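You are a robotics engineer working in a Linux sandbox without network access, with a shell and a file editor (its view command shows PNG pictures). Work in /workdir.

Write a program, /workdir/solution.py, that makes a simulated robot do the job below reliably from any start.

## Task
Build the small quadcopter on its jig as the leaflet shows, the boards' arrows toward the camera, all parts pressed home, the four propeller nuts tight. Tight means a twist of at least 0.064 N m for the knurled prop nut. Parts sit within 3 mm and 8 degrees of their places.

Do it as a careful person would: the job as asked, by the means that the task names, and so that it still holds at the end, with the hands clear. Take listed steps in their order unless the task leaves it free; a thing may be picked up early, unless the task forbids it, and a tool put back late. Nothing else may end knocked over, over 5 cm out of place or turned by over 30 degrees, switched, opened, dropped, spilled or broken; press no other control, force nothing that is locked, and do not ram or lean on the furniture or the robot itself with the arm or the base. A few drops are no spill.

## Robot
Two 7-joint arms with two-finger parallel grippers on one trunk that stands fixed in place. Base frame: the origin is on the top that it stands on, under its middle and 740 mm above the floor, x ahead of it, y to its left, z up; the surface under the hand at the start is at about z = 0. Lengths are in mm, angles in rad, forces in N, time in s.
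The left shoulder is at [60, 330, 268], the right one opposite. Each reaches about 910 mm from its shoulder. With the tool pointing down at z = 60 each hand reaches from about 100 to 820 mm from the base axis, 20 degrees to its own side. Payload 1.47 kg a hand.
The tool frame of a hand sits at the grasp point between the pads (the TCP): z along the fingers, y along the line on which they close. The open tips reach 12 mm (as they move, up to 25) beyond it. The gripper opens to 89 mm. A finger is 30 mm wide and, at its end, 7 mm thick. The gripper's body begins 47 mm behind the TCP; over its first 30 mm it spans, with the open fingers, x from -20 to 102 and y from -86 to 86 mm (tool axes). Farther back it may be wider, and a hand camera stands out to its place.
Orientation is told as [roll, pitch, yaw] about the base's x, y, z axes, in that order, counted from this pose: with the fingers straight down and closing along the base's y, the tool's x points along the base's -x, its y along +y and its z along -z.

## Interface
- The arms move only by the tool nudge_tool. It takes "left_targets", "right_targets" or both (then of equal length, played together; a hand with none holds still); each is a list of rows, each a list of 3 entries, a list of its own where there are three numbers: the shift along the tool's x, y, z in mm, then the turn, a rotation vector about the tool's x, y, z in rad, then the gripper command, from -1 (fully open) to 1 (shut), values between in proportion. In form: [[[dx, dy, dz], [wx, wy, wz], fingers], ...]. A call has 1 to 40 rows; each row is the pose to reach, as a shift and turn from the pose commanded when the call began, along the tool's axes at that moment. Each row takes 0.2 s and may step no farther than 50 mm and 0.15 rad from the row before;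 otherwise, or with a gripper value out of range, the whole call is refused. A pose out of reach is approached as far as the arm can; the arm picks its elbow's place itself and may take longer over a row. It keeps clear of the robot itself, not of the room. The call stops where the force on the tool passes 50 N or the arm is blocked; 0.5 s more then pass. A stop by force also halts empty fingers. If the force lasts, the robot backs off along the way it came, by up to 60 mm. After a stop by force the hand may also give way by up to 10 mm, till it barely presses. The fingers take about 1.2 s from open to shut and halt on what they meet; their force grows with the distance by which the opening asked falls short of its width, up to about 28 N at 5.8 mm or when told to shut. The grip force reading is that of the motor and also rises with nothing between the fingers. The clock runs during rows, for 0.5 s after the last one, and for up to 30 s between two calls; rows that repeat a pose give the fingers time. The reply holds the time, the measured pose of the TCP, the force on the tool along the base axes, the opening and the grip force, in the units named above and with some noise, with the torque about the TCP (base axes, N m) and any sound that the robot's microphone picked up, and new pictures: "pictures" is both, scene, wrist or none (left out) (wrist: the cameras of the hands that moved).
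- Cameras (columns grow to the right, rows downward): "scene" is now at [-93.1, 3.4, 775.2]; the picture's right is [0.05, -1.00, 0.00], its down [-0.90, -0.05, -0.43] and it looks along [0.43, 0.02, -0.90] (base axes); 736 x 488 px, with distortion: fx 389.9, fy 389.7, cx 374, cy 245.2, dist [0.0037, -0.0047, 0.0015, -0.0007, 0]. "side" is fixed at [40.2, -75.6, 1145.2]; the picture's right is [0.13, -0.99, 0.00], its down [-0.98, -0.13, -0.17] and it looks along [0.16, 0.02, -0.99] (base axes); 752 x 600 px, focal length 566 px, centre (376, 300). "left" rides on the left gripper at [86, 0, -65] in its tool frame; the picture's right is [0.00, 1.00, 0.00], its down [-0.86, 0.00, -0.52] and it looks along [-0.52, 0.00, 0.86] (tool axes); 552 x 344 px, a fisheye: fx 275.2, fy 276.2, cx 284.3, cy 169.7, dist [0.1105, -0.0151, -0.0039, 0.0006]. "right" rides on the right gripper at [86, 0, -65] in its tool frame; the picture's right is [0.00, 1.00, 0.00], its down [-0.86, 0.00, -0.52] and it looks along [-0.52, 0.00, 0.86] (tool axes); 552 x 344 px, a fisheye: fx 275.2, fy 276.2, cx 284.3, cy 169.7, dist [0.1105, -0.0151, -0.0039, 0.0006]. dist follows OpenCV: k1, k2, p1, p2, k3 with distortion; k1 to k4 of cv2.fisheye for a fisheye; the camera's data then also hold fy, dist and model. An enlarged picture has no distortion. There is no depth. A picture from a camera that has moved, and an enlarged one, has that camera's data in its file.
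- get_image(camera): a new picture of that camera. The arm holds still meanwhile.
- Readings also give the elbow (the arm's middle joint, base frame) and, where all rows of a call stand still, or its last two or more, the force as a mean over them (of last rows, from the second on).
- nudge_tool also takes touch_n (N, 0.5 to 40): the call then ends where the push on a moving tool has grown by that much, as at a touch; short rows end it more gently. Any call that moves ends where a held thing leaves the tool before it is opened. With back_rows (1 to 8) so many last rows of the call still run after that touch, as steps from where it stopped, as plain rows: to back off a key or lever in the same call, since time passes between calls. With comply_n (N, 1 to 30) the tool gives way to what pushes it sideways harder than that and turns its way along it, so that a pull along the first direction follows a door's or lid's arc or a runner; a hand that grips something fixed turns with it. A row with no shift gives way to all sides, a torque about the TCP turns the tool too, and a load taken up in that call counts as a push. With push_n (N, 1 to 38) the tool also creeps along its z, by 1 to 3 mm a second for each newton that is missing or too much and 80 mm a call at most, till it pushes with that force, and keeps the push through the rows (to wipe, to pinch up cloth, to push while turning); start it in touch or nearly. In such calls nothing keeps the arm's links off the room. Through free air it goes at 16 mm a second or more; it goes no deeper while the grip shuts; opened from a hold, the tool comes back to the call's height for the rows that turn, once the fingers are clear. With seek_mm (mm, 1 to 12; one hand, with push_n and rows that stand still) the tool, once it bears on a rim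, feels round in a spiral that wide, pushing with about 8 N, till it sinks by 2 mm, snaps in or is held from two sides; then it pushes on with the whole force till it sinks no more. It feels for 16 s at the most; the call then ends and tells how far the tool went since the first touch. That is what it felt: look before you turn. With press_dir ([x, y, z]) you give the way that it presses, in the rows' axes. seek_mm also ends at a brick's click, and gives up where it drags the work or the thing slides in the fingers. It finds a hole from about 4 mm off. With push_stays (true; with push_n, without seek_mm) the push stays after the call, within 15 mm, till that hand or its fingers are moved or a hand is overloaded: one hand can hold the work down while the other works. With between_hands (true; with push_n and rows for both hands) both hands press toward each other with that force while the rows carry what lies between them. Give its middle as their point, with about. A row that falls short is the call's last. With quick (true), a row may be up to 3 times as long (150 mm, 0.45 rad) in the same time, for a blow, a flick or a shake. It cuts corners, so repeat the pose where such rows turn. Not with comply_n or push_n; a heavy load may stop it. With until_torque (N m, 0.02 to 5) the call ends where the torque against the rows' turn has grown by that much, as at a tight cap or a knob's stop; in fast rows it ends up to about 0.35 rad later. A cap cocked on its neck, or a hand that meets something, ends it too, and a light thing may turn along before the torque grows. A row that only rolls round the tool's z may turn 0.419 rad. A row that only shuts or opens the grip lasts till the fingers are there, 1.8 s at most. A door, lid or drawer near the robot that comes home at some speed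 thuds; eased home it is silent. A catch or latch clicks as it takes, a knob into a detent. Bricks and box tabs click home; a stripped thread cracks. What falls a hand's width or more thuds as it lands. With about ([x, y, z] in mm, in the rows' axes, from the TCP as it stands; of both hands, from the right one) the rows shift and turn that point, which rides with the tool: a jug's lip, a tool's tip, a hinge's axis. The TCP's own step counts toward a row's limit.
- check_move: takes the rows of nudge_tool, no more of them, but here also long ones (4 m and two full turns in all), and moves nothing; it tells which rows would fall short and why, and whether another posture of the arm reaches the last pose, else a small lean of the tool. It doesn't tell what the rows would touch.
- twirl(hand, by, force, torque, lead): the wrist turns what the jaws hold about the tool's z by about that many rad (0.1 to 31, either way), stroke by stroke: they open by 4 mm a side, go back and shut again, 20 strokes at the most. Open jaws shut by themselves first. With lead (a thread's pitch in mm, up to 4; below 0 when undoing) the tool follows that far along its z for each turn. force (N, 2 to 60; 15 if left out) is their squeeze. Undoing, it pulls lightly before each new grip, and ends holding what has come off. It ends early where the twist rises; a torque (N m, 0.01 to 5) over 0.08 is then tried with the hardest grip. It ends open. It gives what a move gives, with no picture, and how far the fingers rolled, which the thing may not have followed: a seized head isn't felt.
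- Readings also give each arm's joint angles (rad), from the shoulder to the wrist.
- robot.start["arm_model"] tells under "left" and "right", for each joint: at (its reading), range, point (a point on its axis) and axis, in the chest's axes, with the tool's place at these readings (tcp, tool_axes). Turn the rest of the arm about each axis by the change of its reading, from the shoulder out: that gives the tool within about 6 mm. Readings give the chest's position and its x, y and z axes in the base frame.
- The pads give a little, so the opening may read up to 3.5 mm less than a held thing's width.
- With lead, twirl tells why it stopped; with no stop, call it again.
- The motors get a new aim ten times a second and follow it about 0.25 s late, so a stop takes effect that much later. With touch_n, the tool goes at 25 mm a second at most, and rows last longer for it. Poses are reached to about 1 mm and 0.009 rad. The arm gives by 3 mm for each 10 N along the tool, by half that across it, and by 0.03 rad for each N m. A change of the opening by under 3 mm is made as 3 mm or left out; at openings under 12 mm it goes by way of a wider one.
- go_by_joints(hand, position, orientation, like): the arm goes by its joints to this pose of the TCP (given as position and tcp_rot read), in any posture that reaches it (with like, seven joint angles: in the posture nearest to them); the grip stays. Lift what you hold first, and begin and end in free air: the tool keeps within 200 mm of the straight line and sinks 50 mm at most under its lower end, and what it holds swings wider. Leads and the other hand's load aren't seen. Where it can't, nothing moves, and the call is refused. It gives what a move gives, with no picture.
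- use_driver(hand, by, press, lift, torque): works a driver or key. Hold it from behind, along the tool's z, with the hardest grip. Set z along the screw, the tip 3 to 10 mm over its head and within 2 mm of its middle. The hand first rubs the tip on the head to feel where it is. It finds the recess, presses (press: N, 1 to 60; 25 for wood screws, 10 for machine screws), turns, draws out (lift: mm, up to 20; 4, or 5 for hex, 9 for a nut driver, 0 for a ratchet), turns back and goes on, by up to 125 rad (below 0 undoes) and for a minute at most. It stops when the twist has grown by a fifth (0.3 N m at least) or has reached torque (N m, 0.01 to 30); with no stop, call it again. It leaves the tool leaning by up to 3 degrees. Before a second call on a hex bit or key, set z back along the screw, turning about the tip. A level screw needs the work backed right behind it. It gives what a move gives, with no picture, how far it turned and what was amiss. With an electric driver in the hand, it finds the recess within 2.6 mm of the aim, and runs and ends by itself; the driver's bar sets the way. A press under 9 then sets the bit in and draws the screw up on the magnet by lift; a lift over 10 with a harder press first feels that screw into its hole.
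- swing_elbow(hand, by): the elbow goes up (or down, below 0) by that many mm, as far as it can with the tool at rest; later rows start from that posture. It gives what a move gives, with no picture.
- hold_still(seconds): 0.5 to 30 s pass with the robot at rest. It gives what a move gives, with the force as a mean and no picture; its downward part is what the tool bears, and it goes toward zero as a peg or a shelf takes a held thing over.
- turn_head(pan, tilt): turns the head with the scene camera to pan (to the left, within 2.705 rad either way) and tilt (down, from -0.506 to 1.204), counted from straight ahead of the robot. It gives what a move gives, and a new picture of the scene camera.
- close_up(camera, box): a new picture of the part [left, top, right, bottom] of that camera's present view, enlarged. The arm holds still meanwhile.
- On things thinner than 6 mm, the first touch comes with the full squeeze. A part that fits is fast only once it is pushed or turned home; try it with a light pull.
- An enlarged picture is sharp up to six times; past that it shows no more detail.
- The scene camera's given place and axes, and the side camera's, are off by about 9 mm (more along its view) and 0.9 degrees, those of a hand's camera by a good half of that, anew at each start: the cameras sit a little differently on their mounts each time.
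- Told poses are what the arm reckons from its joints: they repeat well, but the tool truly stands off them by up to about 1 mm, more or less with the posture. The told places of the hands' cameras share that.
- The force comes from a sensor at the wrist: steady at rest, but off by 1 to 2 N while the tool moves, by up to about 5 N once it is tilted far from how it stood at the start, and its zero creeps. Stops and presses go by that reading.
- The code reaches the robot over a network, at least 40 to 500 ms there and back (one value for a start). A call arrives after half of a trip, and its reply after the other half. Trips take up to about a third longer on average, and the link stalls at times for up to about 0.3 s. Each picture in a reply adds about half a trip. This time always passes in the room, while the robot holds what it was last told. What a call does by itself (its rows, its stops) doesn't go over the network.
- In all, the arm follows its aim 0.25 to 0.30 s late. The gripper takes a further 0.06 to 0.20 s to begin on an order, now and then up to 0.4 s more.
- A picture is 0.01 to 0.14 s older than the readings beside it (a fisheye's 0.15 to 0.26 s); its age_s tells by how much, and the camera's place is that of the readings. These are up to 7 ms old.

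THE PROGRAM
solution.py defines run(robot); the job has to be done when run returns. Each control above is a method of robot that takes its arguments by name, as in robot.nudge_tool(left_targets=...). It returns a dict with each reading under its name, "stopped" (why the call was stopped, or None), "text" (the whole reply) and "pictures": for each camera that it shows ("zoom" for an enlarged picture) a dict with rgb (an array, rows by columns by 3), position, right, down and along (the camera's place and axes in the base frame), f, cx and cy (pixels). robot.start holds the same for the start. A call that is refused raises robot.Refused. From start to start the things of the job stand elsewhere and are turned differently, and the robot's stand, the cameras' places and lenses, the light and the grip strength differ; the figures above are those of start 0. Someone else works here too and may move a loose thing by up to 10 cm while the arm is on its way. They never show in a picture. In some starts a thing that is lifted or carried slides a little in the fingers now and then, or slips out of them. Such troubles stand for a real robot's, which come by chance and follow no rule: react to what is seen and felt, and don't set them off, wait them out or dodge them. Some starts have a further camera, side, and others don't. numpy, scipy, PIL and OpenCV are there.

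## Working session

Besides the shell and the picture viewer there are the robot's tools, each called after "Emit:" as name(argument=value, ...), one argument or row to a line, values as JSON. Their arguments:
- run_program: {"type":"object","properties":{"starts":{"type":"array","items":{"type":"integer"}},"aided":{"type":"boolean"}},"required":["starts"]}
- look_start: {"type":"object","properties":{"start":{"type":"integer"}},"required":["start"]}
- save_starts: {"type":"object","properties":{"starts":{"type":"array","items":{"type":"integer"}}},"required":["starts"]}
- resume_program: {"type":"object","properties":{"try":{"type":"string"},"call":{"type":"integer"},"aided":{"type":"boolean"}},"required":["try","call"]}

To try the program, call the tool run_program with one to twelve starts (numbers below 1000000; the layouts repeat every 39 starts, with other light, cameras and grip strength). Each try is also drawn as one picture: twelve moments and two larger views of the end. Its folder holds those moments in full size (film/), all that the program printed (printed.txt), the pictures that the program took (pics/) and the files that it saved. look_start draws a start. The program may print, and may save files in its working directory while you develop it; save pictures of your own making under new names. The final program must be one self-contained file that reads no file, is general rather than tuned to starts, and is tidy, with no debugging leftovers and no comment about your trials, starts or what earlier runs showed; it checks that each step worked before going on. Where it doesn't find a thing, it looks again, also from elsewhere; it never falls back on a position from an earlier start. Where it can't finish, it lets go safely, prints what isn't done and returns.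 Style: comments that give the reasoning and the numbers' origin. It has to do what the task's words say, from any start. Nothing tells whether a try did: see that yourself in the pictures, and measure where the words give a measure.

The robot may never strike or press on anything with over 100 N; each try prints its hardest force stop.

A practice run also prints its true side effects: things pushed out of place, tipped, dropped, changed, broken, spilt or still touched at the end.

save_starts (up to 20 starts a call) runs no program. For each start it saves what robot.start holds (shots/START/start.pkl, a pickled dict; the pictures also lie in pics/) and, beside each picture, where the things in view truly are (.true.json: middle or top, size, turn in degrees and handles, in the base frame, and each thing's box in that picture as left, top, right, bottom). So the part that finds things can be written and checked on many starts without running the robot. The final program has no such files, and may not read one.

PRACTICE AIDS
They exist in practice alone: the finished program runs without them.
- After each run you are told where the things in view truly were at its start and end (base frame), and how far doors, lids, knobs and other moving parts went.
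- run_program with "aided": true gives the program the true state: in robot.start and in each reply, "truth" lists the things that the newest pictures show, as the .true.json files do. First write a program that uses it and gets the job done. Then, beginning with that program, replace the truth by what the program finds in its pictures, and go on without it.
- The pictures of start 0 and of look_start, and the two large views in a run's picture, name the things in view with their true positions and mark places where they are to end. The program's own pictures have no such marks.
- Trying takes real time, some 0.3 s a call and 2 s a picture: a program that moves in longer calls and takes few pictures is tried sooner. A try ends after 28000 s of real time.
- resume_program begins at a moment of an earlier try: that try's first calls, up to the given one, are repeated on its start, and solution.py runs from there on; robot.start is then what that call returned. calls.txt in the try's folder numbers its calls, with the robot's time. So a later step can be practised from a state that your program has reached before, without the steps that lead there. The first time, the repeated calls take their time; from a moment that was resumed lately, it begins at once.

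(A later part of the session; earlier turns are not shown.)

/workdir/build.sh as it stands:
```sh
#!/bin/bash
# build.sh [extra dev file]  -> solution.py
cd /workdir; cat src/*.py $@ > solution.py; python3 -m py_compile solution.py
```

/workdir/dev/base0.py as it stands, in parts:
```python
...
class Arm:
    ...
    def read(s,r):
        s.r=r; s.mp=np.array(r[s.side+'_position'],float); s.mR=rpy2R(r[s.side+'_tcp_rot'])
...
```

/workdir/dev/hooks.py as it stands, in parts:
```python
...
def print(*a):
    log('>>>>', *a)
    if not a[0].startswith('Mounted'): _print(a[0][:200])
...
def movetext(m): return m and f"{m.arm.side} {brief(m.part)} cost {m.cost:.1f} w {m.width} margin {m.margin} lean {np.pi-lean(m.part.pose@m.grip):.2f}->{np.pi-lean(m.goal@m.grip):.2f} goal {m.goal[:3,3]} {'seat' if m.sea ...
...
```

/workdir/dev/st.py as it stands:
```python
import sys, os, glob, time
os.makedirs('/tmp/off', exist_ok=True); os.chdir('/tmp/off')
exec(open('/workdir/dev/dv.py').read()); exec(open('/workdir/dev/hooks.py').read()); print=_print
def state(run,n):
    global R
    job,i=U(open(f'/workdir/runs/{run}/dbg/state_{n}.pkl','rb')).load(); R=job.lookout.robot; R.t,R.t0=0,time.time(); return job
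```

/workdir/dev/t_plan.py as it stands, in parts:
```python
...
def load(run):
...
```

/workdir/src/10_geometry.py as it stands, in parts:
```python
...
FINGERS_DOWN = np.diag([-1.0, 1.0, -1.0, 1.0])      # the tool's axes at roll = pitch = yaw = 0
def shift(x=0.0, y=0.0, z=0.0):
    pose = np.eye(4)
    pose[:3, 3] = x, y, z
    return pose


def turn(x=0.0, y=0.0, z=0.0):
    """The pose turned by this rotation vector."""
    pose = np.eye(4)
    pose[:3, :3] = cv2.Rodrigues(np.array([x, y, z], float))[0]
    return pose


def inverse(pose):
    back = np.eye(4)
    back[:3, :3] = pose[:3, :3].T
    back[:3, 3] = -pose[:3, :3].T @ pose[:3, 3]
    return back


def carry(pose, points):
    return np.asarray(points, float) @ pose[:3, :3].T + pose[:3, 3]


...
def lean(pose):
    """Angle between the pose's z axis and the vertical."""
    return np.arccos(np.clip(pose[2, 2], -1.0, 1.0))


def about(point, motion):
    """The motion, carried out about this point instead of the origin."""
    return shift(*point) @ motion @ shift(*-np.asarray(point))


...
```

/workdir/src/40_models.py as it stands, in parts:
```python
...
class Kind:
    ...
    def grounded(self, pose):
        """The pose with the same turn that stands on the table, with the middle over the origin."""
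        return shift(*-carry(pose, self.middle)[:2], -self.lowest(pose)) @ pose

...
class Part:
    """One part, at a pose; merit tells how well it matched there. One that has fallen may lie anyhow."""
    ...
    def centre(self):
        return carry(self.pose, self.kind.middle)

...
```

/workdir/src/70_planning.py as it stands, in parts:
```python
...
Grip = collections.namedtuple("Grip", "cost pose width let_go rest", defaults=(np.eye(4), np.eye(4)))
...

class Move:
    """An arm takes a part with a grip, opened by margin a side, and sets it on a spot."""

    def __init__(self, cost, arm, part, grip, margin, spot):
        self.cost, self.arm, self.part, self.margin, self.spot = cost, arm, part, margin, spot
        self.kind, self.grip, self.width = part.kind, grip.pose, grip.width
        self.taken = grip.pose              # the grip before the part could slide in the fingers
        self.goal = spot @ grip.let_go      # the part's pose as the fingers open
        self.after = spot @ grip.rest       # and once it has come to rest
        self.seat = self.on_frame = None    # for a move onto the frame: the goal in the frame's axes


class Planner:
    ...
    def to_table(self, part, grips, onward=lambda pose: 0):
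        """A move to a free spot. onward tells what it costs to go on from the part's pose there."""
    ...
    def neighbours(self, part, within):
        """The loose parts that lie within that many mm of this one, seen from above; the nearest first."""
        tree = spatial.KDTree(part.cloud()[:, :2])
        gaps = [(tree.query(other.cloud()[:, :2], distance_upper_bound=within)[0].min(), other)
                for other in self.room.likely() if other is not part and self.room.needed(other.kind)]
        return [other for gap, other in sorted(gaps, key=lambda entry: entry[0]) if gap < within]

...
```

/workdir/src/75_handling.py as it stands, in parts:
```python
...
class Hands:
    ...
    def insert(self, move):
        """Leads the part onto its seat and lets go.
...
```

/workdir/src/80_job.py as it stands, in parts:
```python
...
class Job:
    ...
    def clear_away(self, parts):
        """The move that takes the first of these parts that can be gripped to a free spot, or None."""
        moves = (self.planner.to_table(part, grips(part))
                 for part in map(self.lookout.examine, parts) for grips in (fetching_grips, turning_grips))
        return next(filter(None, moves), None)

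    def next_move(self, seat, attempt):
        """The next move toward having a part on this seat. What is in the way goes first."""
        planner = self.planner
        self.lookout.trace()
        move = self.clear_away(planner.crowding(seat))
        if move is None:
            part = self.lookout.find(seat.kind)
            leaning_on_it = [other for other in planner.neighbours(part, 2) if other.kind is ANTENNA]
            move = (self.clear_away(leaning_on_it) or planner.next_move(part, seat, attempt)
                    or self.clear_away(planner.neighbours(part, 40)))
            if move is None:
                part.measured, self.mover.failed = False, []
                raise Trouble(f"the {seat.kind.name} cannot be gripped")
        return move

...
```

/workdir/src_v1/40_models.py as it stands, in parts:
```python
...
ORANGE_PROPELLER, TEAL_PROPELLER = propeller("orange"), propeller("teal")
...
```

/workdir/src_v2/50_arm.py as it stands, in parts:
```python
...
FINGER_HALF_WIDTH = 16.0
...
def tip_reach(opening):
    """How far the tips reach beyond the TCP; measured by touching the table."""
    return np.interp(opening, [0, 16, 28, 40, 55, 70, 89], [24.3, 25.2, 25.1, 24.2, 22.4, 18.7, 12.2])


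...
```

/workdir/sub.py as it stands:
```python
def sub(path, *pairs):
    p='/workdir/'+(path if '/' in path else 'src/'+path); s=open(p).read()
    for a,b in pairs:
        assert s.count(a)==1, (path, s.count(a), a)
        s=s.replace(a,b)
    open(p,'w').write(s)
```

```bash
cd /workdir && cat > /tmp/p2.py <<'EOF'
import sys; sys.path.insert(0,'/workdir')
from sub import sub
sub('70_planning.py',
('''class Move:
''','''def snatching_grips(part):
    """The last resort for a part that has fallen into a corner: the pads close on its middle from any side.

    It turns to fit them, so it is let go a little above the table and has to be measured anew.
    """
    cloud, grips, let_go = part.cloud(), [], shift(z=4) @ part.kind.grounded(part.pose)
    for yaw, tilt, roll, aside, depth in itertools.product(
            np.arange(24) * np.pi / 12, (0, -0.35, 0.35, -0.7, 0.7), (0, -0.2, 0.2), (0, -7, 7, -13, 13), (0, 3)):
        tips = shift(*part.centre()) @ turn(z=yaw) @ turn(y=tilt) @ turn(x=roll) @ FINGERS_DOWN @ shift(aside, 0, depth)
        x, y, z = carry(inverse(tips), cloud).T
        y = y[(np.abs(x) < FINGER_HALF_WIDTH + 2) & (z < 2)]
        width = np.ceil(np.ptp(y))
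        if width < min(70, 2 * part.kind.sides[0][1]):
            cost = 12 * width / part.kind.sides[0][1] + 4 * abs(tilt) + 20 * abs(roll) + 0.3 * abs(aside) - 2 * depth
            tool = tips @ shift(0, (y.min() + y.max()) / 2, -tip_reach(width))
            grips.append(Grip(cost, inverse(part.pose) @ tool, width, let_go, let_go))
    return grips


class Move:
'''))
sub('80_job.py',
('''                    or self.clear_away(planner.neighbours(part, 40)))
            if move is None:
                part.measured, self.mover.failed = False, []
''','''                    or self.clear_away(planner.neighbours(part, 40))
                    or (part.fallen and planner.to_table(part, snatching_grips(part))))
            if not move:
                part.measured, part.fallen, self.mover.failed = False, True, []
'''))
EOF
python3 /tmp/p2.py; cat > dev/t_lean2.py <<'EOF'
exec(open('/workdir/dev/st.py').read())
job=state('031_start4',155); room=job.mover.room; mover=job.mover
for a in mover.arms: a.is_allowed=lambda p,o: True
kind=ORANGE_PROPELLER
pose=pickle.load(open('/tmp/lean.pkl','rb'))@about(kind.middle,turn(x=np.pi))
part=Part(kind,pose,1.0,True)
room.last_sight=None
t=time.time(); g=snatching_grips(part); print(len(g),time.time()-t); m=job.planner.to_table(part,g); print(movetext(m),time.time()-t)
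if m: print(part.pose@m.grip)
job=state('031_start1',186); room=job.mover.room; mover=job.mover
for a in mover.arms: a.is_allowed=lambda p,o: True
part=[p for p in room.loose if p.fallen and p.kind is TEAL_PROPELLER][0]; print(part.pose)
t=time.time(); g=snatching_grips(part); print(len(g),time.time()-t); m=job.planner.to_table(part,g); print(movetext(m),time.time()-t)
if m: print(part.pose@m.grip)
EOF
export OMP_NUM_THREADS=1 OPENBLAS_NUM_THREADS=1; python3 dev/t_lean2.py
```

```text
986 0.40512561798095703
left oran[350,57,17]100F cost 18.4 w 16.0 margin 5.0 lean 0.00->0.00 goal [ 212.94 -161.58   14.58] TABLE 24>24>24 2.8203115463256836
[[ -0.87  -0.5   -0.   361.25]
 [ -0.5    0.87  -0.    63.51]
 [ -0.     0.    -1.    39.2 ]
 [  0.     0.     0.     1.  ]]
[[-0.53 -0.85  0.   89.89]
 [ 0.85 -0.53  0.   37.49]
 [-0.    0.    1.    0.  ]
 [ 0.    0.    0.    1.  ]]
968 0.2765157222747803
left teal[90,37,5]100F cost 31.0 w 25.0 margin 5.0 lean 0.70->0.70 goal [355.01 -54.92   4.  ] TABLE 0>0>0 3.629950523376465
[[ 0.66 -0.5  -0.56 94.08]
 [-0.38 -0.87  0.32 36.13]
 [-0.64  0.   -0.76 29.8 ]
 [ 0.    0.    0.    1.  ]]
```

```bash
cd /workdir && cat dev/t_plan.py
```

```text
import sys, os, glob, time
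os.chdir('/tmp'); os.makedirs('/tmp/off', exist_ok=True); os.chdir('/tmp/off')
for f in sorted(glob.glob('/workdir/src/*.py')) + ['/workdir/dev/hooks.py']: exec(compile(open(f).read(), f, 'exec'))
sys.path.insert(0, '/workdir'); from truth import truth
NAME = {'camera': 'camera', 'receiver': 'receiver', 'antenna': 'antenna', 'guard': 'propeller guard', 'nut': 'knurled prop nut', 'deck': 'battery deck', 'battery': 'small battery'}
Arm.is_allowed = lambda s, p, o: True
def load(run):
    global R
    f = sorted(glob.glob(f'/workdir/runs/{run}/dbg/state_*.pkl'), key=lambda f: int(f.split('_')[-1][:-4]))[0]
    job, i = U(open(f, 'rb')).load(); R = job.lookout.robot; R.t, R.t0 = 0, time.time()
    for a in job.mover.arms: a.allowed = {}
    room = job.mover.room; fresh = Room(room.frame, job.lookout.head_view, [a.kin.base for a in job.mover.arms]); room.bases = fresh.bases
    room.robot, room.plinths, room.tall, room.footprints = fresh.robot, fresh.plinths, fresh.tall, fresh.footprints
    def seen_free(points):
        free = Room.seen_free(room, points)
        if sys._getframe(1).f_code.co_name == 'risk':
            loc = carry(inverse(room.table), points); free |= (loc[:, 0] > -215) & (loc[:, 1] < 440)
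        return free
    room.seen_free = seen_free
    return job
def _glide(arm, *poses, **k):
    arm.aim = arm.pose = poses[-1]; q = arm.kin.posture(arm.aim, 0)
    if q is not None: arm.q = q
    arm.reply = dict(arm.reply, stopped=None); return True
def _swing(arm, pose, q): arm.aim = arm.pose = pose; arm.q = q; return True
Arm.glide, Arm.swing = _glide, _swing
def print(*a): pass
def log(*a): pass
_travel = Mover.travel
def travel(s, arm, goal, load=None):
    try: _travel(s, arm, goal, load)
    except Trouble:
        sys.stdout.write(f"  NOROUTE {arm.side} from {np.rint(arm.aim[:3,3])} q {arm.q} to {np.rint(goal[:3,3])} q {arm.kin.posture(goal, .2)} load {load is not None}\n")
        pickle.dump((arm.side, arm.aim, arm.q, arm.opening, goal, load, s.room.frame), open(f'/tmp/off/noroute_{int(time.time()*10)%100000}.pkl', 'wb')); raise
Mover.travel = travel
def play(job, m):
    mover, look, arm = job.mover, job.lookout, m.arm; stage = 'look'
    try:
        look.take_up = mover.use
        a = look.look_down_on(m.part.centre(), look.dislike_for(m.part, []))
        stage = 'use'; mover.use(arm); stage = 'topick'; tool = m.part.pose @ m.grip
        mover.travel(arm, mover.lifted(arm, tool)); arm.opening = m.width; arm.glide(tool)
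        stage = 'carry'; tool, load = m.goal @ m.grip, carry(inverse(m.grip), m.kind.cloud)
        mover.travel(arm, mover.lifted(arm, tool, load), load); arm.glide(tool)
        if m.seat and m.kind.press:
            arm.glide(Hands.upright_over(m, m.kind.press[0] + 6, 0)); arm.opening = 0
            if arm.kin.posture(arm.aim, 0) is None: return '[NOPRESS]'
        return ''
    except Trouble as e:
        for a in mover.arms: a.glide(mover.parking(a))
        mover.active = None
        return f'[FAIL-{stage}]'
def simulate(run, verbose=False):
    job = load(run); room, mover, look = job.mover.room, job.mover, job.lookout; s = int(run.split('start')[1]) % 39; T = truth(s); out = []; t0 = time.time()
    # keep what is true, and the sure guards and nuts
    def true(p): return any(t['name'] == NAME.get(p.kind.name, p.kind.name) and np.linalg.norm((p.centre() - t['centre'])[:2]) < 25 for t in T)
    missed = [(t['name'], t['centre']) for t in T if not any(t['name'] == NAME.get(p.kind.name, p.kind.name) and np.linalg.norm((p.centre() - t['centre'])[:2]) < 25 for p in room.loose)]
    ghosts = [brief(p) for p in room.loose if not true(p) and p.merit > 0.5 and p.kind not in (GUARD, NUT)]
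    print_ = _print
    print_(run, 'MISSED', missed, 'ghosts', ghosts, 'guards', sum(p.kind is GUARD and p.merit > .55 for p in room.loose), 'nuts', sum(p.kind is NUT and p.merit > .55 for p in room.loose))
    room.loose = [p for p in room.loose if true(p) or (p.kind in (GUARD, NUT) and p.merit > .55)]
    for p in room.loose: p.merit = max(p.merit, .6)
    look.examine = lambda p: p
    for a in mover.arms: a.glide(mover.parking(a))
    mover.active = None
    def find(kind):
        k = [p for p in room.loose if p.kind is kind]
        if not k: raise Hopeless('none')
        return min(k, key=lambda part: mover.arm_cost(mover.active or mover.arms[0], part.pose))
    look.find = find
    for seat in SEATS:
        txt = ''; mover.failed = []
        for attempt in range(5):
            t = time.time()
            try: m = job.next_move(seat, attempt)
            except Trouble: txt += 'NOPLAN' + brief(find(seat.kind)); room.loose.remove(find(seat.kind)); break
            except Hopeless: txt += '-'; break
            if verbose: print_(movetext(m), round(time.time() - t))
            txt += play(job, m)
            txt += f"{m.kind.name[:4]}:{m.arm.side[0]}{m.cost:.0f}" + (f"({time.time()-t:.0f}s)" if time.time() - t > 15 else '')
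            if m.seat: room.loose.remove(m.part); break
            txt += f"{np.rint(m.part.centre()[:2]).astype(int).tolist()}t{np.pi-lean(m.part.pose@m.grip):.1f}>".replace(' ', '') if m.kind is not RECEIVER or m.cost > 25 else '>'
            m.part.pose = m.after
        room.mounted.append(Part(seat.kind, seat.poses[0])); out.append(txt)
    print_('   ', ' '.join(out), f'{time.time()-t0:.0f}s', flush=True)
if __name__ == '__main__':
    for run in sys.argv[1:]:
        if run != '-v': simulate(run, '-v' in sys.argv)
```

```bash
cd /workdir && sed -i 's/    for seat in SEATS:/    for seat in SEATS[:int(os.environ.get("N",20))]:/' dev/t_plan.py && export OMP_NUM_THREADS=1 OPENBLAS_NUM_THREADS=1 && (N=4 timeout 560 python3 dev/t_all.py $(seq 0 2 38) > /tmp/ta0.txt 2>&1 & N=4 timeout 560 python3 dev/t_all.py $(seq 1 2 38) > /tmp/ta1.txt 2>&1; wait); cat /tmp/ta0.txt /tmp/ta1.txt | cut -c1-250
```

```text
0 spee:r23[58,-86]t0.4>spee:r6 flig:r25[64,-219]t0.4>flig:r7
2 
4 spee:l20 flig:l23 rece:l15>rece:l12>rece:l5
6 vide:l19[180,274]t0.4>vide:l7 rece:l17>rece:l11>rece:l5
8 rece:l22>rece:l5
10 
12 spee:r25[-6,-211]t0.4>spee:r7 flig:r38[23,-415]t0.5>flig:r7 rece:r18>rece:r5
14 flig:l20[87,-30]t0.5>flig:l7
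16 rece:l23>rece:l12>rece:l5
18 flig:l17 rece:r18>rece:r5
20 spee:l20[237,378]t0.2>spee:l6
22 spee:l18
24 spee:r19 vide:l25[127,227]t0.4>vide:l6 rece:l15>rece:l12>rece:l5
26 spee:r26 rece:r17>rece:r5
28 flig:l32[119,-244]t0.4>flig:l6 rece:l17>rece:l5
30 flig:r19[204,-277]t0.4>flig:r8 vide:r20[75,-197]t0.4>vide:r7
32 
34 flig:l24[45,92]t0.2>flig:l7 vide:l17[99,-27]t0.6>vide:l7 rece:l17>rece:l5
36 spee:l26[185,306]t0.4>spee:l7 ante:l6[260,-46]t0.4>flig:l7 vide:l14[154,199]t0.2>vide:l6 rece:l42(17s)[70,9]t0.6>rece:l11>rece:l5
38 vide:l14[63,157]t0.2>vide:l6 rece:l20>rece:l5
1 vide:l17[205,338]t0.4>vide:l7
3 
5 spee:l25[336,-125]t0.2>spee:l7
7 flig:r20[89,58]t0.5>flig:r9
9 
11 
13 rece:l19>rece:l5
15 ante:l4[305,15]t0.1>spee:l6 vide:l14[195,237]t0.2>vide:l7
17 vide:l23[145,263]t0.4>vide:l7
19 
21 
23 flig:r18[23,-90]t0.2>flig:r6
25 
27 ante:l10[146,32]t0.6>vide:l11
29 spee:r27[-2,-217]t0.4>spee:r6 flig:r16[191,-251]t0.2>flig:r7 vide:r17[104,31]t0.6>vide:r7
31 
33 flig:l19[146,-215]t0.2>flig:l7 vide:l20[94,-38]t0.5>vide:l7
35 vide:l23[90,51]t0.2>vide:l7 rece:l16>rece:l12>rece:l5
37   NOROUTE right from [  26. -760.  400.] q [-1.65 -0.13  0.    1.69  0.    1.58  1.54] to [204. 268. 124.] q [ 1.33  0.59  0.    1.53  0.    1.02 -0.04] load False
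[FAIL-topick]spee:r25 vide:l16[79,179]t0.2>vide:l7
```

```bash
cd /workdir && ./build.sh dev/hooks.py && python3 -c "import ast;ast.parse(open('solution.py').read())" && free -m && (nohup sh -c 'while true; do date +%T; free -m | grep Mem; sleep 120; done' > /tmp/mem.txt 2>&1 &) ; df -h /workdir | tail -1; du -sh runs
```

```text
               total        used        free      shared  buff/cache   available
Mem:            3984         363        3341          13         527        3621
Swap:              0           0           0
/dev/vda        252G   13G   69G  16% /
12G	runs
```

Emit:
run_program(
  starts=[76,77,74,94,82,84,86,93,96,98],
)

```text
start 76: the program ran to its end; ended at 1937 s after 810 calls; force stops 0; side effects: none; picture: runs/032_start76/film.png
truly, at the start (base frame, mm): speed control board middle [204.0, 268.0, 5.0], turned -101.0 degrees; flight control board middle [265.0, -70.0, 5.0], turned -87.0 degrees; video board middle [79.0, 179.0, 5.0], turned -100.0 degrees; orange propeller middle [424.0, 80.0, 20.0], turned 3.0 degrees; teal propeller middle [429.0, -20.0, 20.0], turned 3.0 degrees; orange propeller middle [431.0, -70.0, 20.0], turned 3.0 degrees; teal propeller middle [426.0, 30.0, 20.0], turned 3.0 degrees; camera middle [280.0, -129.0, 11.0], turned 9.0 degrees; receiver middle [326.0, -12.0, 6.0], turned -49.0 degrees; battery deck middle [605.0, 507.0, 7.0], turned 7.0 degrees; small battery middle [528.0, 172.0, 12.0], turned 167.0 degrees; antenna middle [284.0, 78.0, 7.0], turned -39.0 degrees; propeller guard middle [168.0, 467.0, 15.0], turned -97.0 degrees; knurled prop nut middle [324.0, -124.0, 7.0], turned -154.0 degrees; propeller guard middle [315.0, 650.0, 15.0], turned -171.0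 degrees; knurled prop nut middle [308.0, 134.0, 7.0], turned -161.0 degrees
truly, at the end (base frame, mm): speed control board middle [395.0, 263.0, 29.0], turned -103.0 degrees; flight control board middle [395.0, 263.0, 38.0], turned -103.0 degrees; video board middle [395.0, 263.0, 47.0], turned -103.0 degrees; orange propeller middle [439.0, 186.0, 42.0], turned 79.0 degrees; teal propeller middle [322.0, 212.0, 42.0], turned 76.0 degrees; orange propeller middle [351.0, 341.0, 42.0], turned -100.0 degrees; teal propeller middle [468.0, 315.0, 42.0], turned 76.0 degrees; camera middle [326.0, 279.0, 32.0], turned -103.0 degrees; receiver middle [454.0, 250.0, 30.0], turned -103.0 degrees; battery deck middle [395.0, 264.0, 65.0], turned -103.0 degrees; small battery middle [395.0, 264.0, 74.0], turned -103.0 degrees; antenna middle [481.0, 244.0, 54.0], turned 167.0 degrees; propeller guard middle [468.0, 315.0, 36.0], turned 167.0 degrees; knurled prop nut middle [351.0, 341.0, 53.0], turned -119.0 degrees; propeller guard middle [439.0, 186.0, 36.0], turned 82.0 degrees; knurled prop nut middle [322.0, 212.0, 53.0], turned -158.0 degrees
The speed control board did not go down; leading it on anew.
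The speed control board did not go down; leading it on anew.
Trying anew: the left hand did not get through.
The flight control board has fallen out of the fingers.

start 77: the program ran to its end; ended at 1798 s after 889 calls; force stops 0; side effects: none; picture: runs/032_start77/film.png
truly, at the start (base frame, mm): speed control board middle [322.0, 8.0, 5.0], turned -102.0 degrees; flight control board middle [282.0, -74.0, 5.0], turned 26.0 degrees; video board middle [63.0, 157.0, 5.0], turned 151.0 degrees; orange propeller middle [461.0, 69.0, 20.0], turned -13.0 degrees; teal propeller middle [438.0, -29.0, 20.0], turned -13.0 degrees; orange propeller middle [427.0, -77.0, 20.0], turned -13.0 degrees; teal propeller middle [449.0, 20.0, 20.0], turned -13.0 degrees; camera middle [237.0, 216.0, 11.0], turned -26.0 degrees; receiver middle [310.0, -142.0, 6.0], turned -157.0 degrees; battery deck middle [601.0, 473.0, 7.0], turned -13.0 degrees; small battery middle [530.0, 232.0, 12.0], turned 172.0 degrees; antenna middle [533.0, -76.0, 7.0], turned 13.0 degrees; propeller guard middle [222.0, 302.0, 15.0], turned -88.0 degrees; knurled prop nut middle [318.0, 127.0, 7.0], turned 39.0 degrees; propeller guard middle [291.0, 599.0, 15.0], turned -71.0 degrees; knurled prop nut middle [164.0, 156.0, 7.0], turned -170.0 degrees
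truly, at the end (base frame, mm): speed control board middle [395.0, 264.0, 29.0], turned -103.0 degrees; flight control board middle [395.0, 264.0, 38.0], turned -103.0 degrees; video board middle [395.0, 264.0, 47.0], turned -103.0 degrees; orange propeller middle [351.0, 341.0, 42.0], turned -98.0 degrees; teal propeller middle [322.0, 213.0, 42.0], turned 76.0 degrees; orange propeller middle [439.0, 186.0, 42.0], turned -102.0 degrees; teal propeller middle [468.0, 315.0, 42.0], turned -107.0 degrees; camera middle [326.0, 279.0, 32.0], turned -103.0 degrees; receiver middle [453.0, 251.0, 30.0], turned -103.0 degrees; battery deck middle [395.0, 264.0, 65.0], turned 77.0 degrees; small battery middle [395.0, 264.0, 74.0], turned 77.0 degrees; antenna middle [481.0, 244.0, 54.0], turned -148.0 degrees; propeller guard middle [351.0, 341.0, 36.0], turned -105.0 degrees; knurled prop nut middle [468.0, 315.0, 53.0], turned 58.0 degrees; propeller guard middle [439.0, 186.0, 36.0], turned -11.0 degrees; knurled prop nut middle [439.0, 186.0, 53.0], turned 156.0 degrees
Trying anew: the speed control board has moved.
Looking on: the speed control board is not where it was seen.
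The guard did not go down; leading it on anew.
Trying anew: the fingers met something beside the nut.
Trying anew: the fingers met something beside the nut.
The battery did not go down; leading it on anew.
The battery did not go down; leading it on anew.
The battery did not go down; leading it on anew.

start 74: the program ran to its end; ended at 1763 s after 887 calls; force stops 0; side effects: none; picture: runs/032_start74/film.png
truly, at the start (base frame, mm): speed control board middle [211.0, 125.0, 5.0], turned -132.0 degrees; flight control board middle [186.0, 8.0, 5.0], turned 64.0 degrees; video board middle [90.0, 51.0, 5.0], turned -81.0 degrees; orange propeller middle [451.0, 95.0, 20.0], turned -4.0 degrees; teal propeller middle [444.0, -4.0, 20.0], turned -4.0 degrees; orange propeller middle [440.0, -54.0, 20.0], turned -4.0 degrees; teal propeller middle [447.0, 46.0, 20.0], turned -4.0 degrees; camera middle [328.0, 64.0, 11.0], turned -41.0 degrees; receiver middle [433.0, -174.0, 6.0], turned -18.0 degrees; battery deck middle [626.0, 511.0, 7.0], turned 2.0 degrees; small battery middle [528.0, 195.0, 12.0], turned 174.0 degrees; antenna middle [117.0, 24.0, 7.0], turned 126.0 degrees; propeller guard middle [362.0, 472.0, 15.0], turned -85.0 degrees; knurled prop nut middle [325.0, 110.0, 7.0], turned 113.0 degrees; propeller guard middle [313.0, 592.0, 15.0], turned 88.0 degrees; knurled prop nut middle [297.0, -8.0, 7.0], turned -56.0 degrees
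truly, at the end (base frame, mm): speed control board middle [395.0, 263.0, 29.0], turned -103.0 degrees; flight control board middle [395.0, 263.0, 38.0], turned -103.0 degrees; video board middle [395.0, 263.0, 47.0], turned -103.0 degrees; orange propeller middle [351.0, 341.0, 42.0], turned 79.0 degrees; teal propeller middle [467.0, 314.0, 42.0], turned 72.0 degrees; orange propeller middle [439.0, 186.0, 42.0], turned 79.0 degrees; teal propeller middle [322.0, 213.0, 42.0], turned 76.0 degrees; camera middle [326.0, 279.0, 32.0], turned -103.0 degrees; receiver middle [453.0, 250.0, 30.0], turned -103.0 degrees; battery deck middle [394.0, 264.0, 65.0], turned 77.0 degrees; small battery middle [394.0, 264.0, 74.0], turned -103.0 degrees; antenna middle [480.0, 244.0, 54.0], turned -84.0 degrees; propeller guard middle [467.0, 315.0, 36.0], turned -101.0 degrees; knurled prop nut middle [350.0, 341.0, 53.0], turned 129.0 degrees; propeller guard middle [438.0, 186.0, 36.0], turned 75.0 degrees; knurled prop nut middle [438.0, 186.0, 53.0], turned -54.0 degrees
Trying anew: something lies under the video board.
The orange propeller did not go down; leading it on anew.
Trying anew: the left hand did not get through.
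The deck has fallen out of the fingers.

start 94: the program ran to its end; ended at 1864 s after 828 calls; force stops 0; side effects: none; picture: runs/032_start94/film.png
truly, at the start (base frame, mm): speed control board middle [248.0, 65.0, 5.0], turned -127.0 degrees; flight control board middle [168.0, -45.0, 5.0], turned 58.0 degrees; video board middle [267.0, -95.0, 5.0], turned -110.0 degrees; orange propeller middle [467.0, 72.0, 20.0], turned -10.0 degrees; teal propeller middle [449.0, -26.0, 20.0], turned -10.0 degrees; orange propeller middle [440.0, -75.0, 20.0], turned -10.0 degrees; teal propeller middle [458.0, 23.0, 20.0], turned -10.0 degrees; camera middle [258.0, -25.0, 11.0], turned -2.0 degrees; receiver middle [179.0, 253.0, 6.0], turned 95.0 degrees; battery deck middle [628.0, 484.0, 7.0], turned -7.0 degrees; small battery middle [528.0, 172.0, 12.0], turned 167.0 degrees; antenna middle [404.0, -154.0, 13.0], turned -23.0 degrees; propeller guard middle [165.0, 471.0, 15.0], turned -67.0 degrees; knurled prop nut middle [214.0, 178.0, 7.0], turned 4.0 degrees; propeller guard middle [291.0, 538.0, 15.0], turned -97.0 degrees; knurled prop nut middle [359.0, 65.0, 7.0], turned -106.0 degrees
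truly, at the end (base frame, mm): speed control board middle [395.0, 263.0, 29.0], turned -103.0 degrees; flight control board middle [395.0, 263.0, 38.0], turned -103.0 degrees; video board middle [395.0, 263.0, 47.0], turned -103.0 degrees; orange propeller middle [351.0, 341.0, 42.0], turned 83.0 degrees; teal propeller middle [468.0, 314.0, 42.0], turned 75.0 degrees; orange propeller middle [439.0, 186.0, 42.0], turned 80.0 degrees; teal propeller middle [322.0, 212.0, 42.0], turned 76.0 degrees; camera middle [326.0, 279.0, 32.0], turned -103.0 degrees; receiver middle [453.0, 250.0, 30.0], turned 77.0 degrees; battery deck middle [395.0, 263.0, 65.0], turned 77.0 degrees; small battery middle [395.0, 263.0, 74.0], turned -103.0 degrees; antenna middle [481.0, 244.0, 54.0], turned -141.0 degrees; propeller guard middle [468.0, 314.0, 36.0], turned -84.0 degrees; knurled prop nut middle [439.0, 186.0, 53.0], turned 15.0 degrees; propeller guard middle [439.0, 186.0, 36.0], turned -19.0 degrees; knurled prop nut middle [351.0, 341.0, 53.0], turned -90.0 degrees
Trying anew: the receiver has moved.
Looking on: the receiver is not where it was seen.
The antenna did not go down; leading it on anew.
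The guard did not go down; leading it on anew.

start 82: the program ran to its end; ended at 2382 s after 1353 calls; force stops 0; side effects: none; picture: runs/032_start82/film.png
truly, at the start (base frame, mm): speed control board middle [235.0, -316.0, 5.0], turned 128.0 degrees; flight control board middle [74.0, -173.0, 5.0], turned 92.0 degrees; video board middle [157.0, 89.0, 5.0], turned 69.0 degrees; orange propeller middle [418.0, -180.0, 20.0], turned -10.0 degrees; teal propeller middle [400.0, -278.0, 20.0], turned -10.0 degrees; orange propeller middle [392.0, -327.0, 20.0], turned -10.0 degrees; teal propeller middle [409.0, -229.0, 20.0], turned -10.0 degrees; camera middle [213.0, -64.0, 11.0], turned 78.0 degrees; receiver middle [168.0, -69.0, 6.0], turned 136.0 degrees; battery deck middle [555.0, 233.0, 7.0], turned -14.0 degrees; small battery middle [479.0, -44.0, 12.0], turned -173.0 degrees; antenna middle [295.0, -159.0, 7.0], turned -169.0 degrees; propeller guard middle [268.0, 202.0, 15.0], turned -3.0 degrees; knurled prop nut middle [127.0, -65.0, 7.0], turned 7.0 degrees; propeller guard middle [256.0, 329.0, 15.0], turned -52.0 degrees; knurled prop nut middle [395.0, -117.0, 7.0], turned -86.0 degrees
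truly, at the end (base frame, mm): speed control board middle [345.0, 13.0, 29.0], turned -103.0 degrees; flight control board middle [345.0, 13.0, 38.0], turned -103.0 degrees; video board middle [345.0, 13.0, 47.0], turned -103.0 degrees; orange propeller middle [301.0, 91.0, 42.0], turned 78.0 degrees; teal propeller middle [272.0, -38.0, 42.0], turned -105.0 degrees; orange propeller middle [389.0, -65.0, 42.0], turned 69.0 degrees; teal propeller middle [418.0, 64.0, 42.0], turned -108.0 degrees; camera middle [276.0, 29.0, 32.0], turned -102.0 degrees; receiver middle [403.0, 0.0, 30.0], turned -103.0 degrees; battery deck middle [345.0, 13.0, 65.0], turned -103.0 degrees; small battery middle [345.0, 13.0, 74.0], turned 77.0 degrees; antenna middle [431.0, -6.0, 54.0], turned 136.0 degrees; propeller guard middle [301.0, 91.0, 36.0], turned -16.0 degrees; knurled prop nut middle [272.0, -38.0, 53.0], turned 36.0 degrees; propeller guard middle [389.0, -65.0, 36.0], turned -15.0 degrees; knurled prop nut middle [301.0, 91.0, 53.0], turned -155.0 degrees
Trying anew: the left hand did not get through.
Trying anew: the left hand did not get through.
Trying anew: the right hand did not get through.
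The speed control board has fallen out of the fingers.
Trying anew: the fingers met something beside the receiver.
Trying anew: the fingers met something beside the receiver.
The receiver did not go down; leading it on anew.
The receiver did not go down; leading it on anew.
Trying anew: the guard has moved.
Looking on: the guard is not where it was seen.

start 84: the program ran to its end; ended at 1920 s after 834 calls; force stops 0; side effects: none; picture: runs/032_start84/film.png
truly, at the start (base frame, mm): speed control board middle [92.0, -110.0, 5.0], turned 96.0 degrees; flight control board middle [273.0, 5.0, 5.0], turned 47.0 degrees; video board middle [180.0, 274.0, 5.0], turned -134.0 degrees; orange propeller middle [468.0, 66.0, 20.0], turned -14.0 degrees; teal propeller middle [444.0, -31.0, 20.0], turned -14.0 degrees; orange propeller middle [432.0, -79.0, 20.0], turned -14.0 degrees; teal propeller middle [456.0, 18.0, 20.0], turned -14.0 degrees; camera middle [247.0, 84.0, 11.0], turned 131.0 degrees; receiver middle [235.0, 250.0, 6.0], turned 144.0 degrees; battery deck middle [626.0, 491.0, 7.0], turned 10.0 degrees; small battery middle [528.0, 172.0, 12.0], turned 167.0 degrees; antenna middle [317.0, -27.0, 7.0], turned -117.0 degrees; propeller guard middle [360.0, 454.0, 15.0], turned -176.0 degrees; knurled prop nut middle [154.0, 1.0, 7.0], turned -129.0 degrees; propeller guard middle [262.0, 656.0, 15.0], turned -145.0 degrees; knurled prop nut middle [256.0, 130.0, 7.0], turned 87.0 degrees
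truly, at the end (base frame, mm): speed control board middle [395.0, 263.0, 29.0], turned -103.0 degrees; flight control board middle [395.0, 263.0, 38.0], turned -103.0 degrees; video board middle [395.0, 263.0, 47.0], turned -103.0 degrees; orange propeller middle [351.0, 341.0, 42.0], turned -98.0 degrees; teal propeller middle [321.0, 212.0, 42.0], turned -104.0 degrees; orange propeller middle [438.0, 185.0, 42.0], turned -101.0 degrees; teal propeller middle [467.0, 314.0, 42.0], turned -105.0 degrees; camera middle [326.0, 279.0, 32.0], turned -103.0 degrees; receiver middle [453.0, 250.0, 30.0], turned 77.0 degrees; battery deck middle [394.0, 263.0, 65.0], turned -103.0 degrees; small battery middle [394.0, 263.0, 74.0], turned -103.0 degrees; antenna middle [480.0, 244.0, 54.0], turned 47.0 degrees; propeller guard middle [351.0, 341.0, 36.0], turned 168.0 degrees; knurled prop nut middle [351.0, 341.0, 53.0], turned -160.0 degrees; propeller guard middle [438.0, 186.0, 36.0], turned 170.0 degrees; knurled prop nut middle [321.0, 212.0, 53.0], turned 90.0 degrees
Trying anew: the left hand did not get through.
The guard has fallen out of the fingers.

start 86: the program ran to its end; ended at 1814 s after 803 calls; force stops 0; side effects: none; picture: runs/032_start86/film.png
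truly, at the start (base frame, mm): speed control board middle [141.0, -88.0, 5.0], turned -154.0 degrees; flight control board middle [127.0, 96.0, 5.0], turned 6.0 degrees; video board middle [250.0, -108.0, 5.0], turned 96.0 degrees; orange propeller middle [385.0, 80.0, 20.0], turned 10.0 degrees; teal propeller middle [402.0, -19.0, 20.0], turned 10.0 degrees; orange propeller middle [410.0, -68.0, 20.0], turned 10.0 degrees; teal propeller middle [393.0, 30.0, 20.0], turned 10.0 degrees; camera middle [265.0, 322.0, 11.0], turned -36.0 degrees; receiver middle [81.0, -107.0, 6.0], turned -55.0 degrees; battery deck middle [629.0, 491.0, 7.0], turned 2.0 degrees; small battery middle [528.0, 172.0, 12.0], turned 167.0 degrees; antenna middle [119.0, -64.0, 7.0], turned -36.0 degrees; propeller guard middle [312.0, 459.0, 15.0], turned -24.0 degrees; knurled prop nut middle [263.0, 2.0, 7.0], turned -107.0 degrees; propeller guard middle [282.0, 622.0, 15.0], turned 128.0 degrees; knurled prop nut middle [493.0, -122.0, 7.0], turned 122.0 degrees
truly, at the end (base frame, mm): speed control board middle [395.0, 263.0, 29.0], turned -103.0 degrees; flight control board middle [395.0, 263.0, 38.0], turned -103.0 degrees; video board middle [395.0, 263.0, 47.0], turned -103.0 degrees; orange propeller middle [439.0, 185.0, 42.0], turned 79.0 degrees; teal propeller middle [322.0, 212.0, 42.0], turned -104.0 degrees; orange propeller middle [351.0, 340.0, 42.0], turned -101.0 degrees; teal propeller middle [468.0, 314.0, 42.0], turned 75.0 degrees; camera middle [326.0, 278.0, 32.0], turned -103.0 degrees; receiver middle [454.0, 250.0, 30.0], turned 77.0 degrees; battery deck middle [395.0, 263.0, 65.0], turned 77.0 degrees; small battery middle [395.0, 263.0, 74.0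], turned -103.0 degrees; antenna middle [481.0, 244.0, 54.0], turned 122.0 degrees; propeller guard middle [468.0, 314.0, 36.0], turned -99.0 degrees; knurled prop nut middle [351.0, 340.0, 53.0], turned -92.0 degrees; propeller guard middle [439.0, 185.0, 36.0], turned 171.0 degrees; knurled prop nut middle [468.0, 314.0, 53.0], turned -68.0 degrees
The teal propeller did not go down; leading it on anew.
The orange propeller did not go down; leading it on anew.
The orange propeller did not go down; leading it on anew.
The orange propeller did not go down; leading it on anew.
The teal propeller did not go down; leading it on anew.
The orange propeller did not go down; leading it on anew.
The orange propeller did not go down; leading it on anew.
The orange propeller did not go down; leading it on anew.

start 93: the program crashed; ended at 10 s after 5 calls; force stops 2, the hardest at 50 N; side effects: none; picture: runs/032_start93/film.png
truly, at the start (base frame, mm): speed control board middle [314.0, -20.0, 5.0], turned -94.0 degrees; flight control board middle [291.0, 87.0, 5.0], turned -97.0 degrees; video board middle [195.0, 237.0, 5.0], turned 166.0 degrees; orange propeller middle [414.0, 57.0, 20.0], turned 13.0 degrees; teal propeller middle [437.0, -40.0, 20.0], turned 13.0 degrees; orange propeller middle [448.0, -89.0, 20.0], turned 13.0 degrees; teal propeller middle [425.0, 8.0, 20.0], turned 13.0 degrees; camera middle [261.0, 13.0, 11.0], turned 73.0 degrees; receiver middle [455.0, 132.0, 6.0], turned 87.0 degrees; battery deck middle [601.0, 473.0, 7.0], turned -13.0 degrees; small battery middle [528.0, 172.0, 12.0], turned 167.0 degrees; antenna middle [305.0, 15.0, 7.0], turned -75.0 degrees; propeller guard middle [201.0, 372.0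, 15.0], turned -30.0 degrees; knurled prop nut middle [244.0, 87.0, 7.0], turned 170.0 degrees; propeller guard middle [455.0, 609.0, 15.0], turned -141.0 degrees; knurled prop nut middle [162.0, 13.0, 7.0], turned -155.0 degrees
truly, at the end (base frame, mm): speed control board middle [314.0, -20.0, 5.0], turned -94.0 degrees; flight control board middle [291.0, 87.0, 5.0], turned -97.0 degrees; video board middle [195.0, 237.0, 5.0], turned 166.0 degrees; orange propeller middle [414.0, 57.0, 20.0], turned 13.0 degrees; teal propeller middle [437.0, -40.0, 20.0], turned 13.0 degrees; orange propeller middle [448.0, -89.0, 20.0], turned 13.0 degrees; teal propeller middle [425.0, 8.0, 20.0], turned 13.0 degrees; camera middle [261.0, 13.0, 11.0], turned 73.0 degrees; receiver middle [455.0, 132.0, 6.0], turned 87.0 degrees; battery deck middle [601.0, 473.0, 7.0], turned -13.0 degrees; small battery middle [528.0, 172.0, 12.0], turned 167.0 degrees; antenna middle [305.0, 15.0, 7.0], turned -75.0 degrees; propeller guard middle [201.0, 372.0, 15.0], turned -30.0 degrees; knurled prop nut middle [244.0, 87.0, 7.0], turned 170.0 degrees; propeller guard middle [455.0, 609.0, 15.0], turned -141.0 degrees; knurled prop nut middle [162.0, 13.0, 7.0], turned -155.0 degrees
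Traceback (most recent call last):
  File "solution.py", line 2689, in run
    job, first = begin(robot, RESUME)
                 ~~~~~^^^^^^^^^^^^^^^
  File "solution.py", line 2685, in begin
    R = Logged(robot); job = Job(R); job.survey()
                                     ~~~~~~~~~~^^
  File "solution.py", line 2491, in survey
    self.lookout.survey()
    ~~~~~~~~~~~~~~~~~~~^^
  File "solution.py", line 1650, in survey
    mover.travel(arm, mover.parking(arm))
    ~~~~~~~~~~~~^^^^^^^^^^^^^^^^^^^^^^^^^
  File "solution.py", line 1587, in travel
    raise Trouble(f"the {arm.side} hand did not get through")
<run_path>.Trouble: the right hand did not get through

start 96: the program ran to its end; ended at 2199 s after 940 calls; force stops 0; side effects: none; picture: runs/032_start96/film.png
truly, at the start (base frame, mm): speed control board middle [242.0, -275.0, 5.0], turned -24.0 degrees; flight control board middle [68.0, -150.0, 5.0], turned 47.0 degrees; video board middle [144.0, -147.0, 5.0], turned -165.0 degrees; orange propeller middle [416.0, -188.0, 20.0], turned -10.0 degrees; teal propeller middle [399.0, -287.0, 20.0], turned -10.0 degrees; orange propeller middle [390.0, -336.0, 20.0], turned -10.0 degrees; teal propeller middle [407.0, -238.0, 20.0], turned -10.0 degrees; camera middle [215.0, -367.0, 11.0], turned -7.0 degrees; receiver middle [290.0, -370.0, 6.0], turned -60.0 degrees; battery deck middle [549.0, 229.0, 7.0], turned 91.0 degrees; small battery middle [478.0, -78.0, 12.0], turned 167.0 degrees; antenna middle [421.0, -395.0, 14.0], turned 35.0 degrees; propeller guard middle [416.0, 192.0, 15.0], turned 153.0 degrees; knurled prop nut middle [222.0, -181.0, 7.0], turned -147.0 degrees; propeller guard middle [214.0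, 361.0, 15.0], turned -62.0 degrees; knurled prop nut middle [208.0, -131.0, 7.0], turned 171.0 degrees
truly, at the end (base frame, mm): speed control board middle [345.0, 13.0, 29.0], turned -103.0 degrees; flight control board middle [345.0, 13.0, 38.0], turned -103.0 degrees; video board middle [345.0, 13.0, 47.0], turned -103.0 degrees; orange propeller middle [301.0, 91.0, 42.0], turned -102.0 degrees; teal propeller middle [417.0, 65.0, 42.0], turned -103.0 degrees; orange propeller middle [389.0, -63.0, 42.0], turned -98.0 degrees; teal propeller middle [272.0, -37.0, 42.0], turned -105.0 degrees; camera middle [276.0, 29.0, 32.0], turned -103.0 degrees; receiver middle [403.0, 1.0, 30.0], turned -103.0 degrees; battery deck middle [345.0, 14.0, 65.0], turned -103.0 degrees; small battery middle [345.0, 14.0, 74.0], turned -103.0 degrees; antenna middle [431.0, -6.0, 54.0], turned -119.0 degrees; propeller guard middle [301.0, 91.0, 36.0], turned 167.0 degrees; knurled prop nut middle [389.0, -64.0, 53.0], turned -108.0 degrees; propeller guard middle [389.0, -64.0, 36.0], turned -15.0 degrees; knurled prop nut middle [418.0, 65.0, 53.0], turned -179.0 degrees
Trying anew: something lies under the antenna.
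The battery did not go down; leading it on anew.
The battery did not go down; leading it on anew.

start 98: the program ran to its end; ended at 1782 s after 845 calls; force stops 0; side effects: none; picture: runs/032_start98/film.png
truly, at the start (base frame, mm): speed control board middle [237.0, 378.0, 5.0], turned 176.0 degrees; flight control board middle [351.0, 25.0, 5.0], turned -111.0 degrees; video board middle [163.0, 38.0, 5.0], turned 173.0 degrees; orange propeller middle [435.0, 69.0, 20.0], turned 6.0 degrees; teal propeller middle [445.0, -30.0, 20.0], turned 6.0 degrees; orange propeller middle [450.0, -80.0, 20.0], turned 6.0 degrees; teal propeller middle [440.0, 20.0, 20.0], turned 6.0 degrees; camera middle [266.0, 248.0, 11.0], turned 159.0 degrees; receiver middle [466.0, 132.0, 6.0], turned 146.0 degrees; battery deck middle [611.0, 512.0, 7.0], turned 14.0 degrees; small battery middle [528.0, 194.0, 12.0], turned 172.0 degrees; antenna middle [278.0, -3.0, 7.0], turned 173.0 degrees; propeller guard middle [206.0, 466.0, 15.0], turned -98.0 degrees; knurled prop nut middle [487.0, -227.0, 7.0], turned -38.0 degrees; propeller guard middle [276.0, 651.0, 15.0], turned 12.0 degrees; knurled prop nut middle [119.0, 176.0, 7.0], turned 99.0 degrees
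truly, at the end (base frame, mm): speed control board middle [394.0, 264.0, 29.0], turned -103.0 degrees; flight control board middle [395.0, 264.0, 38.0], turned -103.0 degrees; video board middle [395.0, 264.0, 47.0], turned -103.0 degrees; orange propeller middle [351.0, 342.0, 42.0], turned 79.0 degrees; teal propeller middle [321.0, 213.0, 42.0], turned -104.0 degrees; orange propeller middle [438.0, 187.0, 42.0], turned -100.0 degrees; teal propeller middle [467.0, 315.0, 42.0], turned -104.0 degrees; camera middle [326.0, 279.0, 32.0], turned -103.0 degrees; receiver middle [453.0, 251.0, 30.0], turned -103.0 degrees; battery deck middle [395.0, 264.0, 65.0], turned 77.0 degrees; small battery middle [395.0, 264.0, 74.0], turned -103.0 degrees; antenna middle [480.0, 244.0, 54.0], turned 167.0 degrees; propeller guard middle [351.0, 341.0, 36.0], turned -14.0 degrees; knurled prop nut middle [468.0, 315.0, 53.0], turned 108.0 degrees; propeller guard middle [439.0, 186.0, 36.0], turned -98.0 degrees; knurled prop nut middle [439.0, 186.0, 53.0], turned 108.0 degrees
```

```bash
cd /workdir; cat runs/032_start93/log.txt | cut -c1-300; cat runs/032_start93/calls.txt | cut -c1-400; tail -5 /tmp/mem.txt; sort -k3 -n /tmp/mem.txt | grep Mem | tail -2
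```

```text
[2 5s 6r] go_by_joints ['stops so far: 1, the hardest at 50 N', 'stopped (right hand): the force on the tool passed its limit at 50 N (the readings are from after the stop); the commanded pose is now the measured one']
[2 5s 6r] swing FAILED to [ 500.04 -565.48  355.41] at [ 583.6 -334.9  334.3] (3r)
[2 5s 6r] swing FAILED to [  26.2 -760.1  400. ] at [ 583.6 -334.9  334.3] (3r)
[5 10s 19r] go_by_joints ['stops so far: 2, the hardest at 50 N', 'stopped (right hand): the force on the tool passed its limit at 50 N (the readings are from after the stop); the commanded pose is now the measured one']
[5 10s 19r] swing FAILED to [ 384.03 -682.99  369.1 ] at [ 578.9 -365.   339.4] (2r)
[5 10s 19r] swing FAILED to [  26.2 -760.1  400. ] at [ 578.9 -365.   339.4] (2r)
1 2.9 s go_by_joints
2 5.3 s go_by_joints
3 6.7 s turn_head
4 8.0 s close_up
5 10.0 s go_by_joints
01:46:32 340 0.02 22
01:47:02 318 0.01 22
01:47:32 319 0.06 22
01:48:02 322 0.03 22
01:48:32 287 0.02 22grep: (standard input): binary file matches
```

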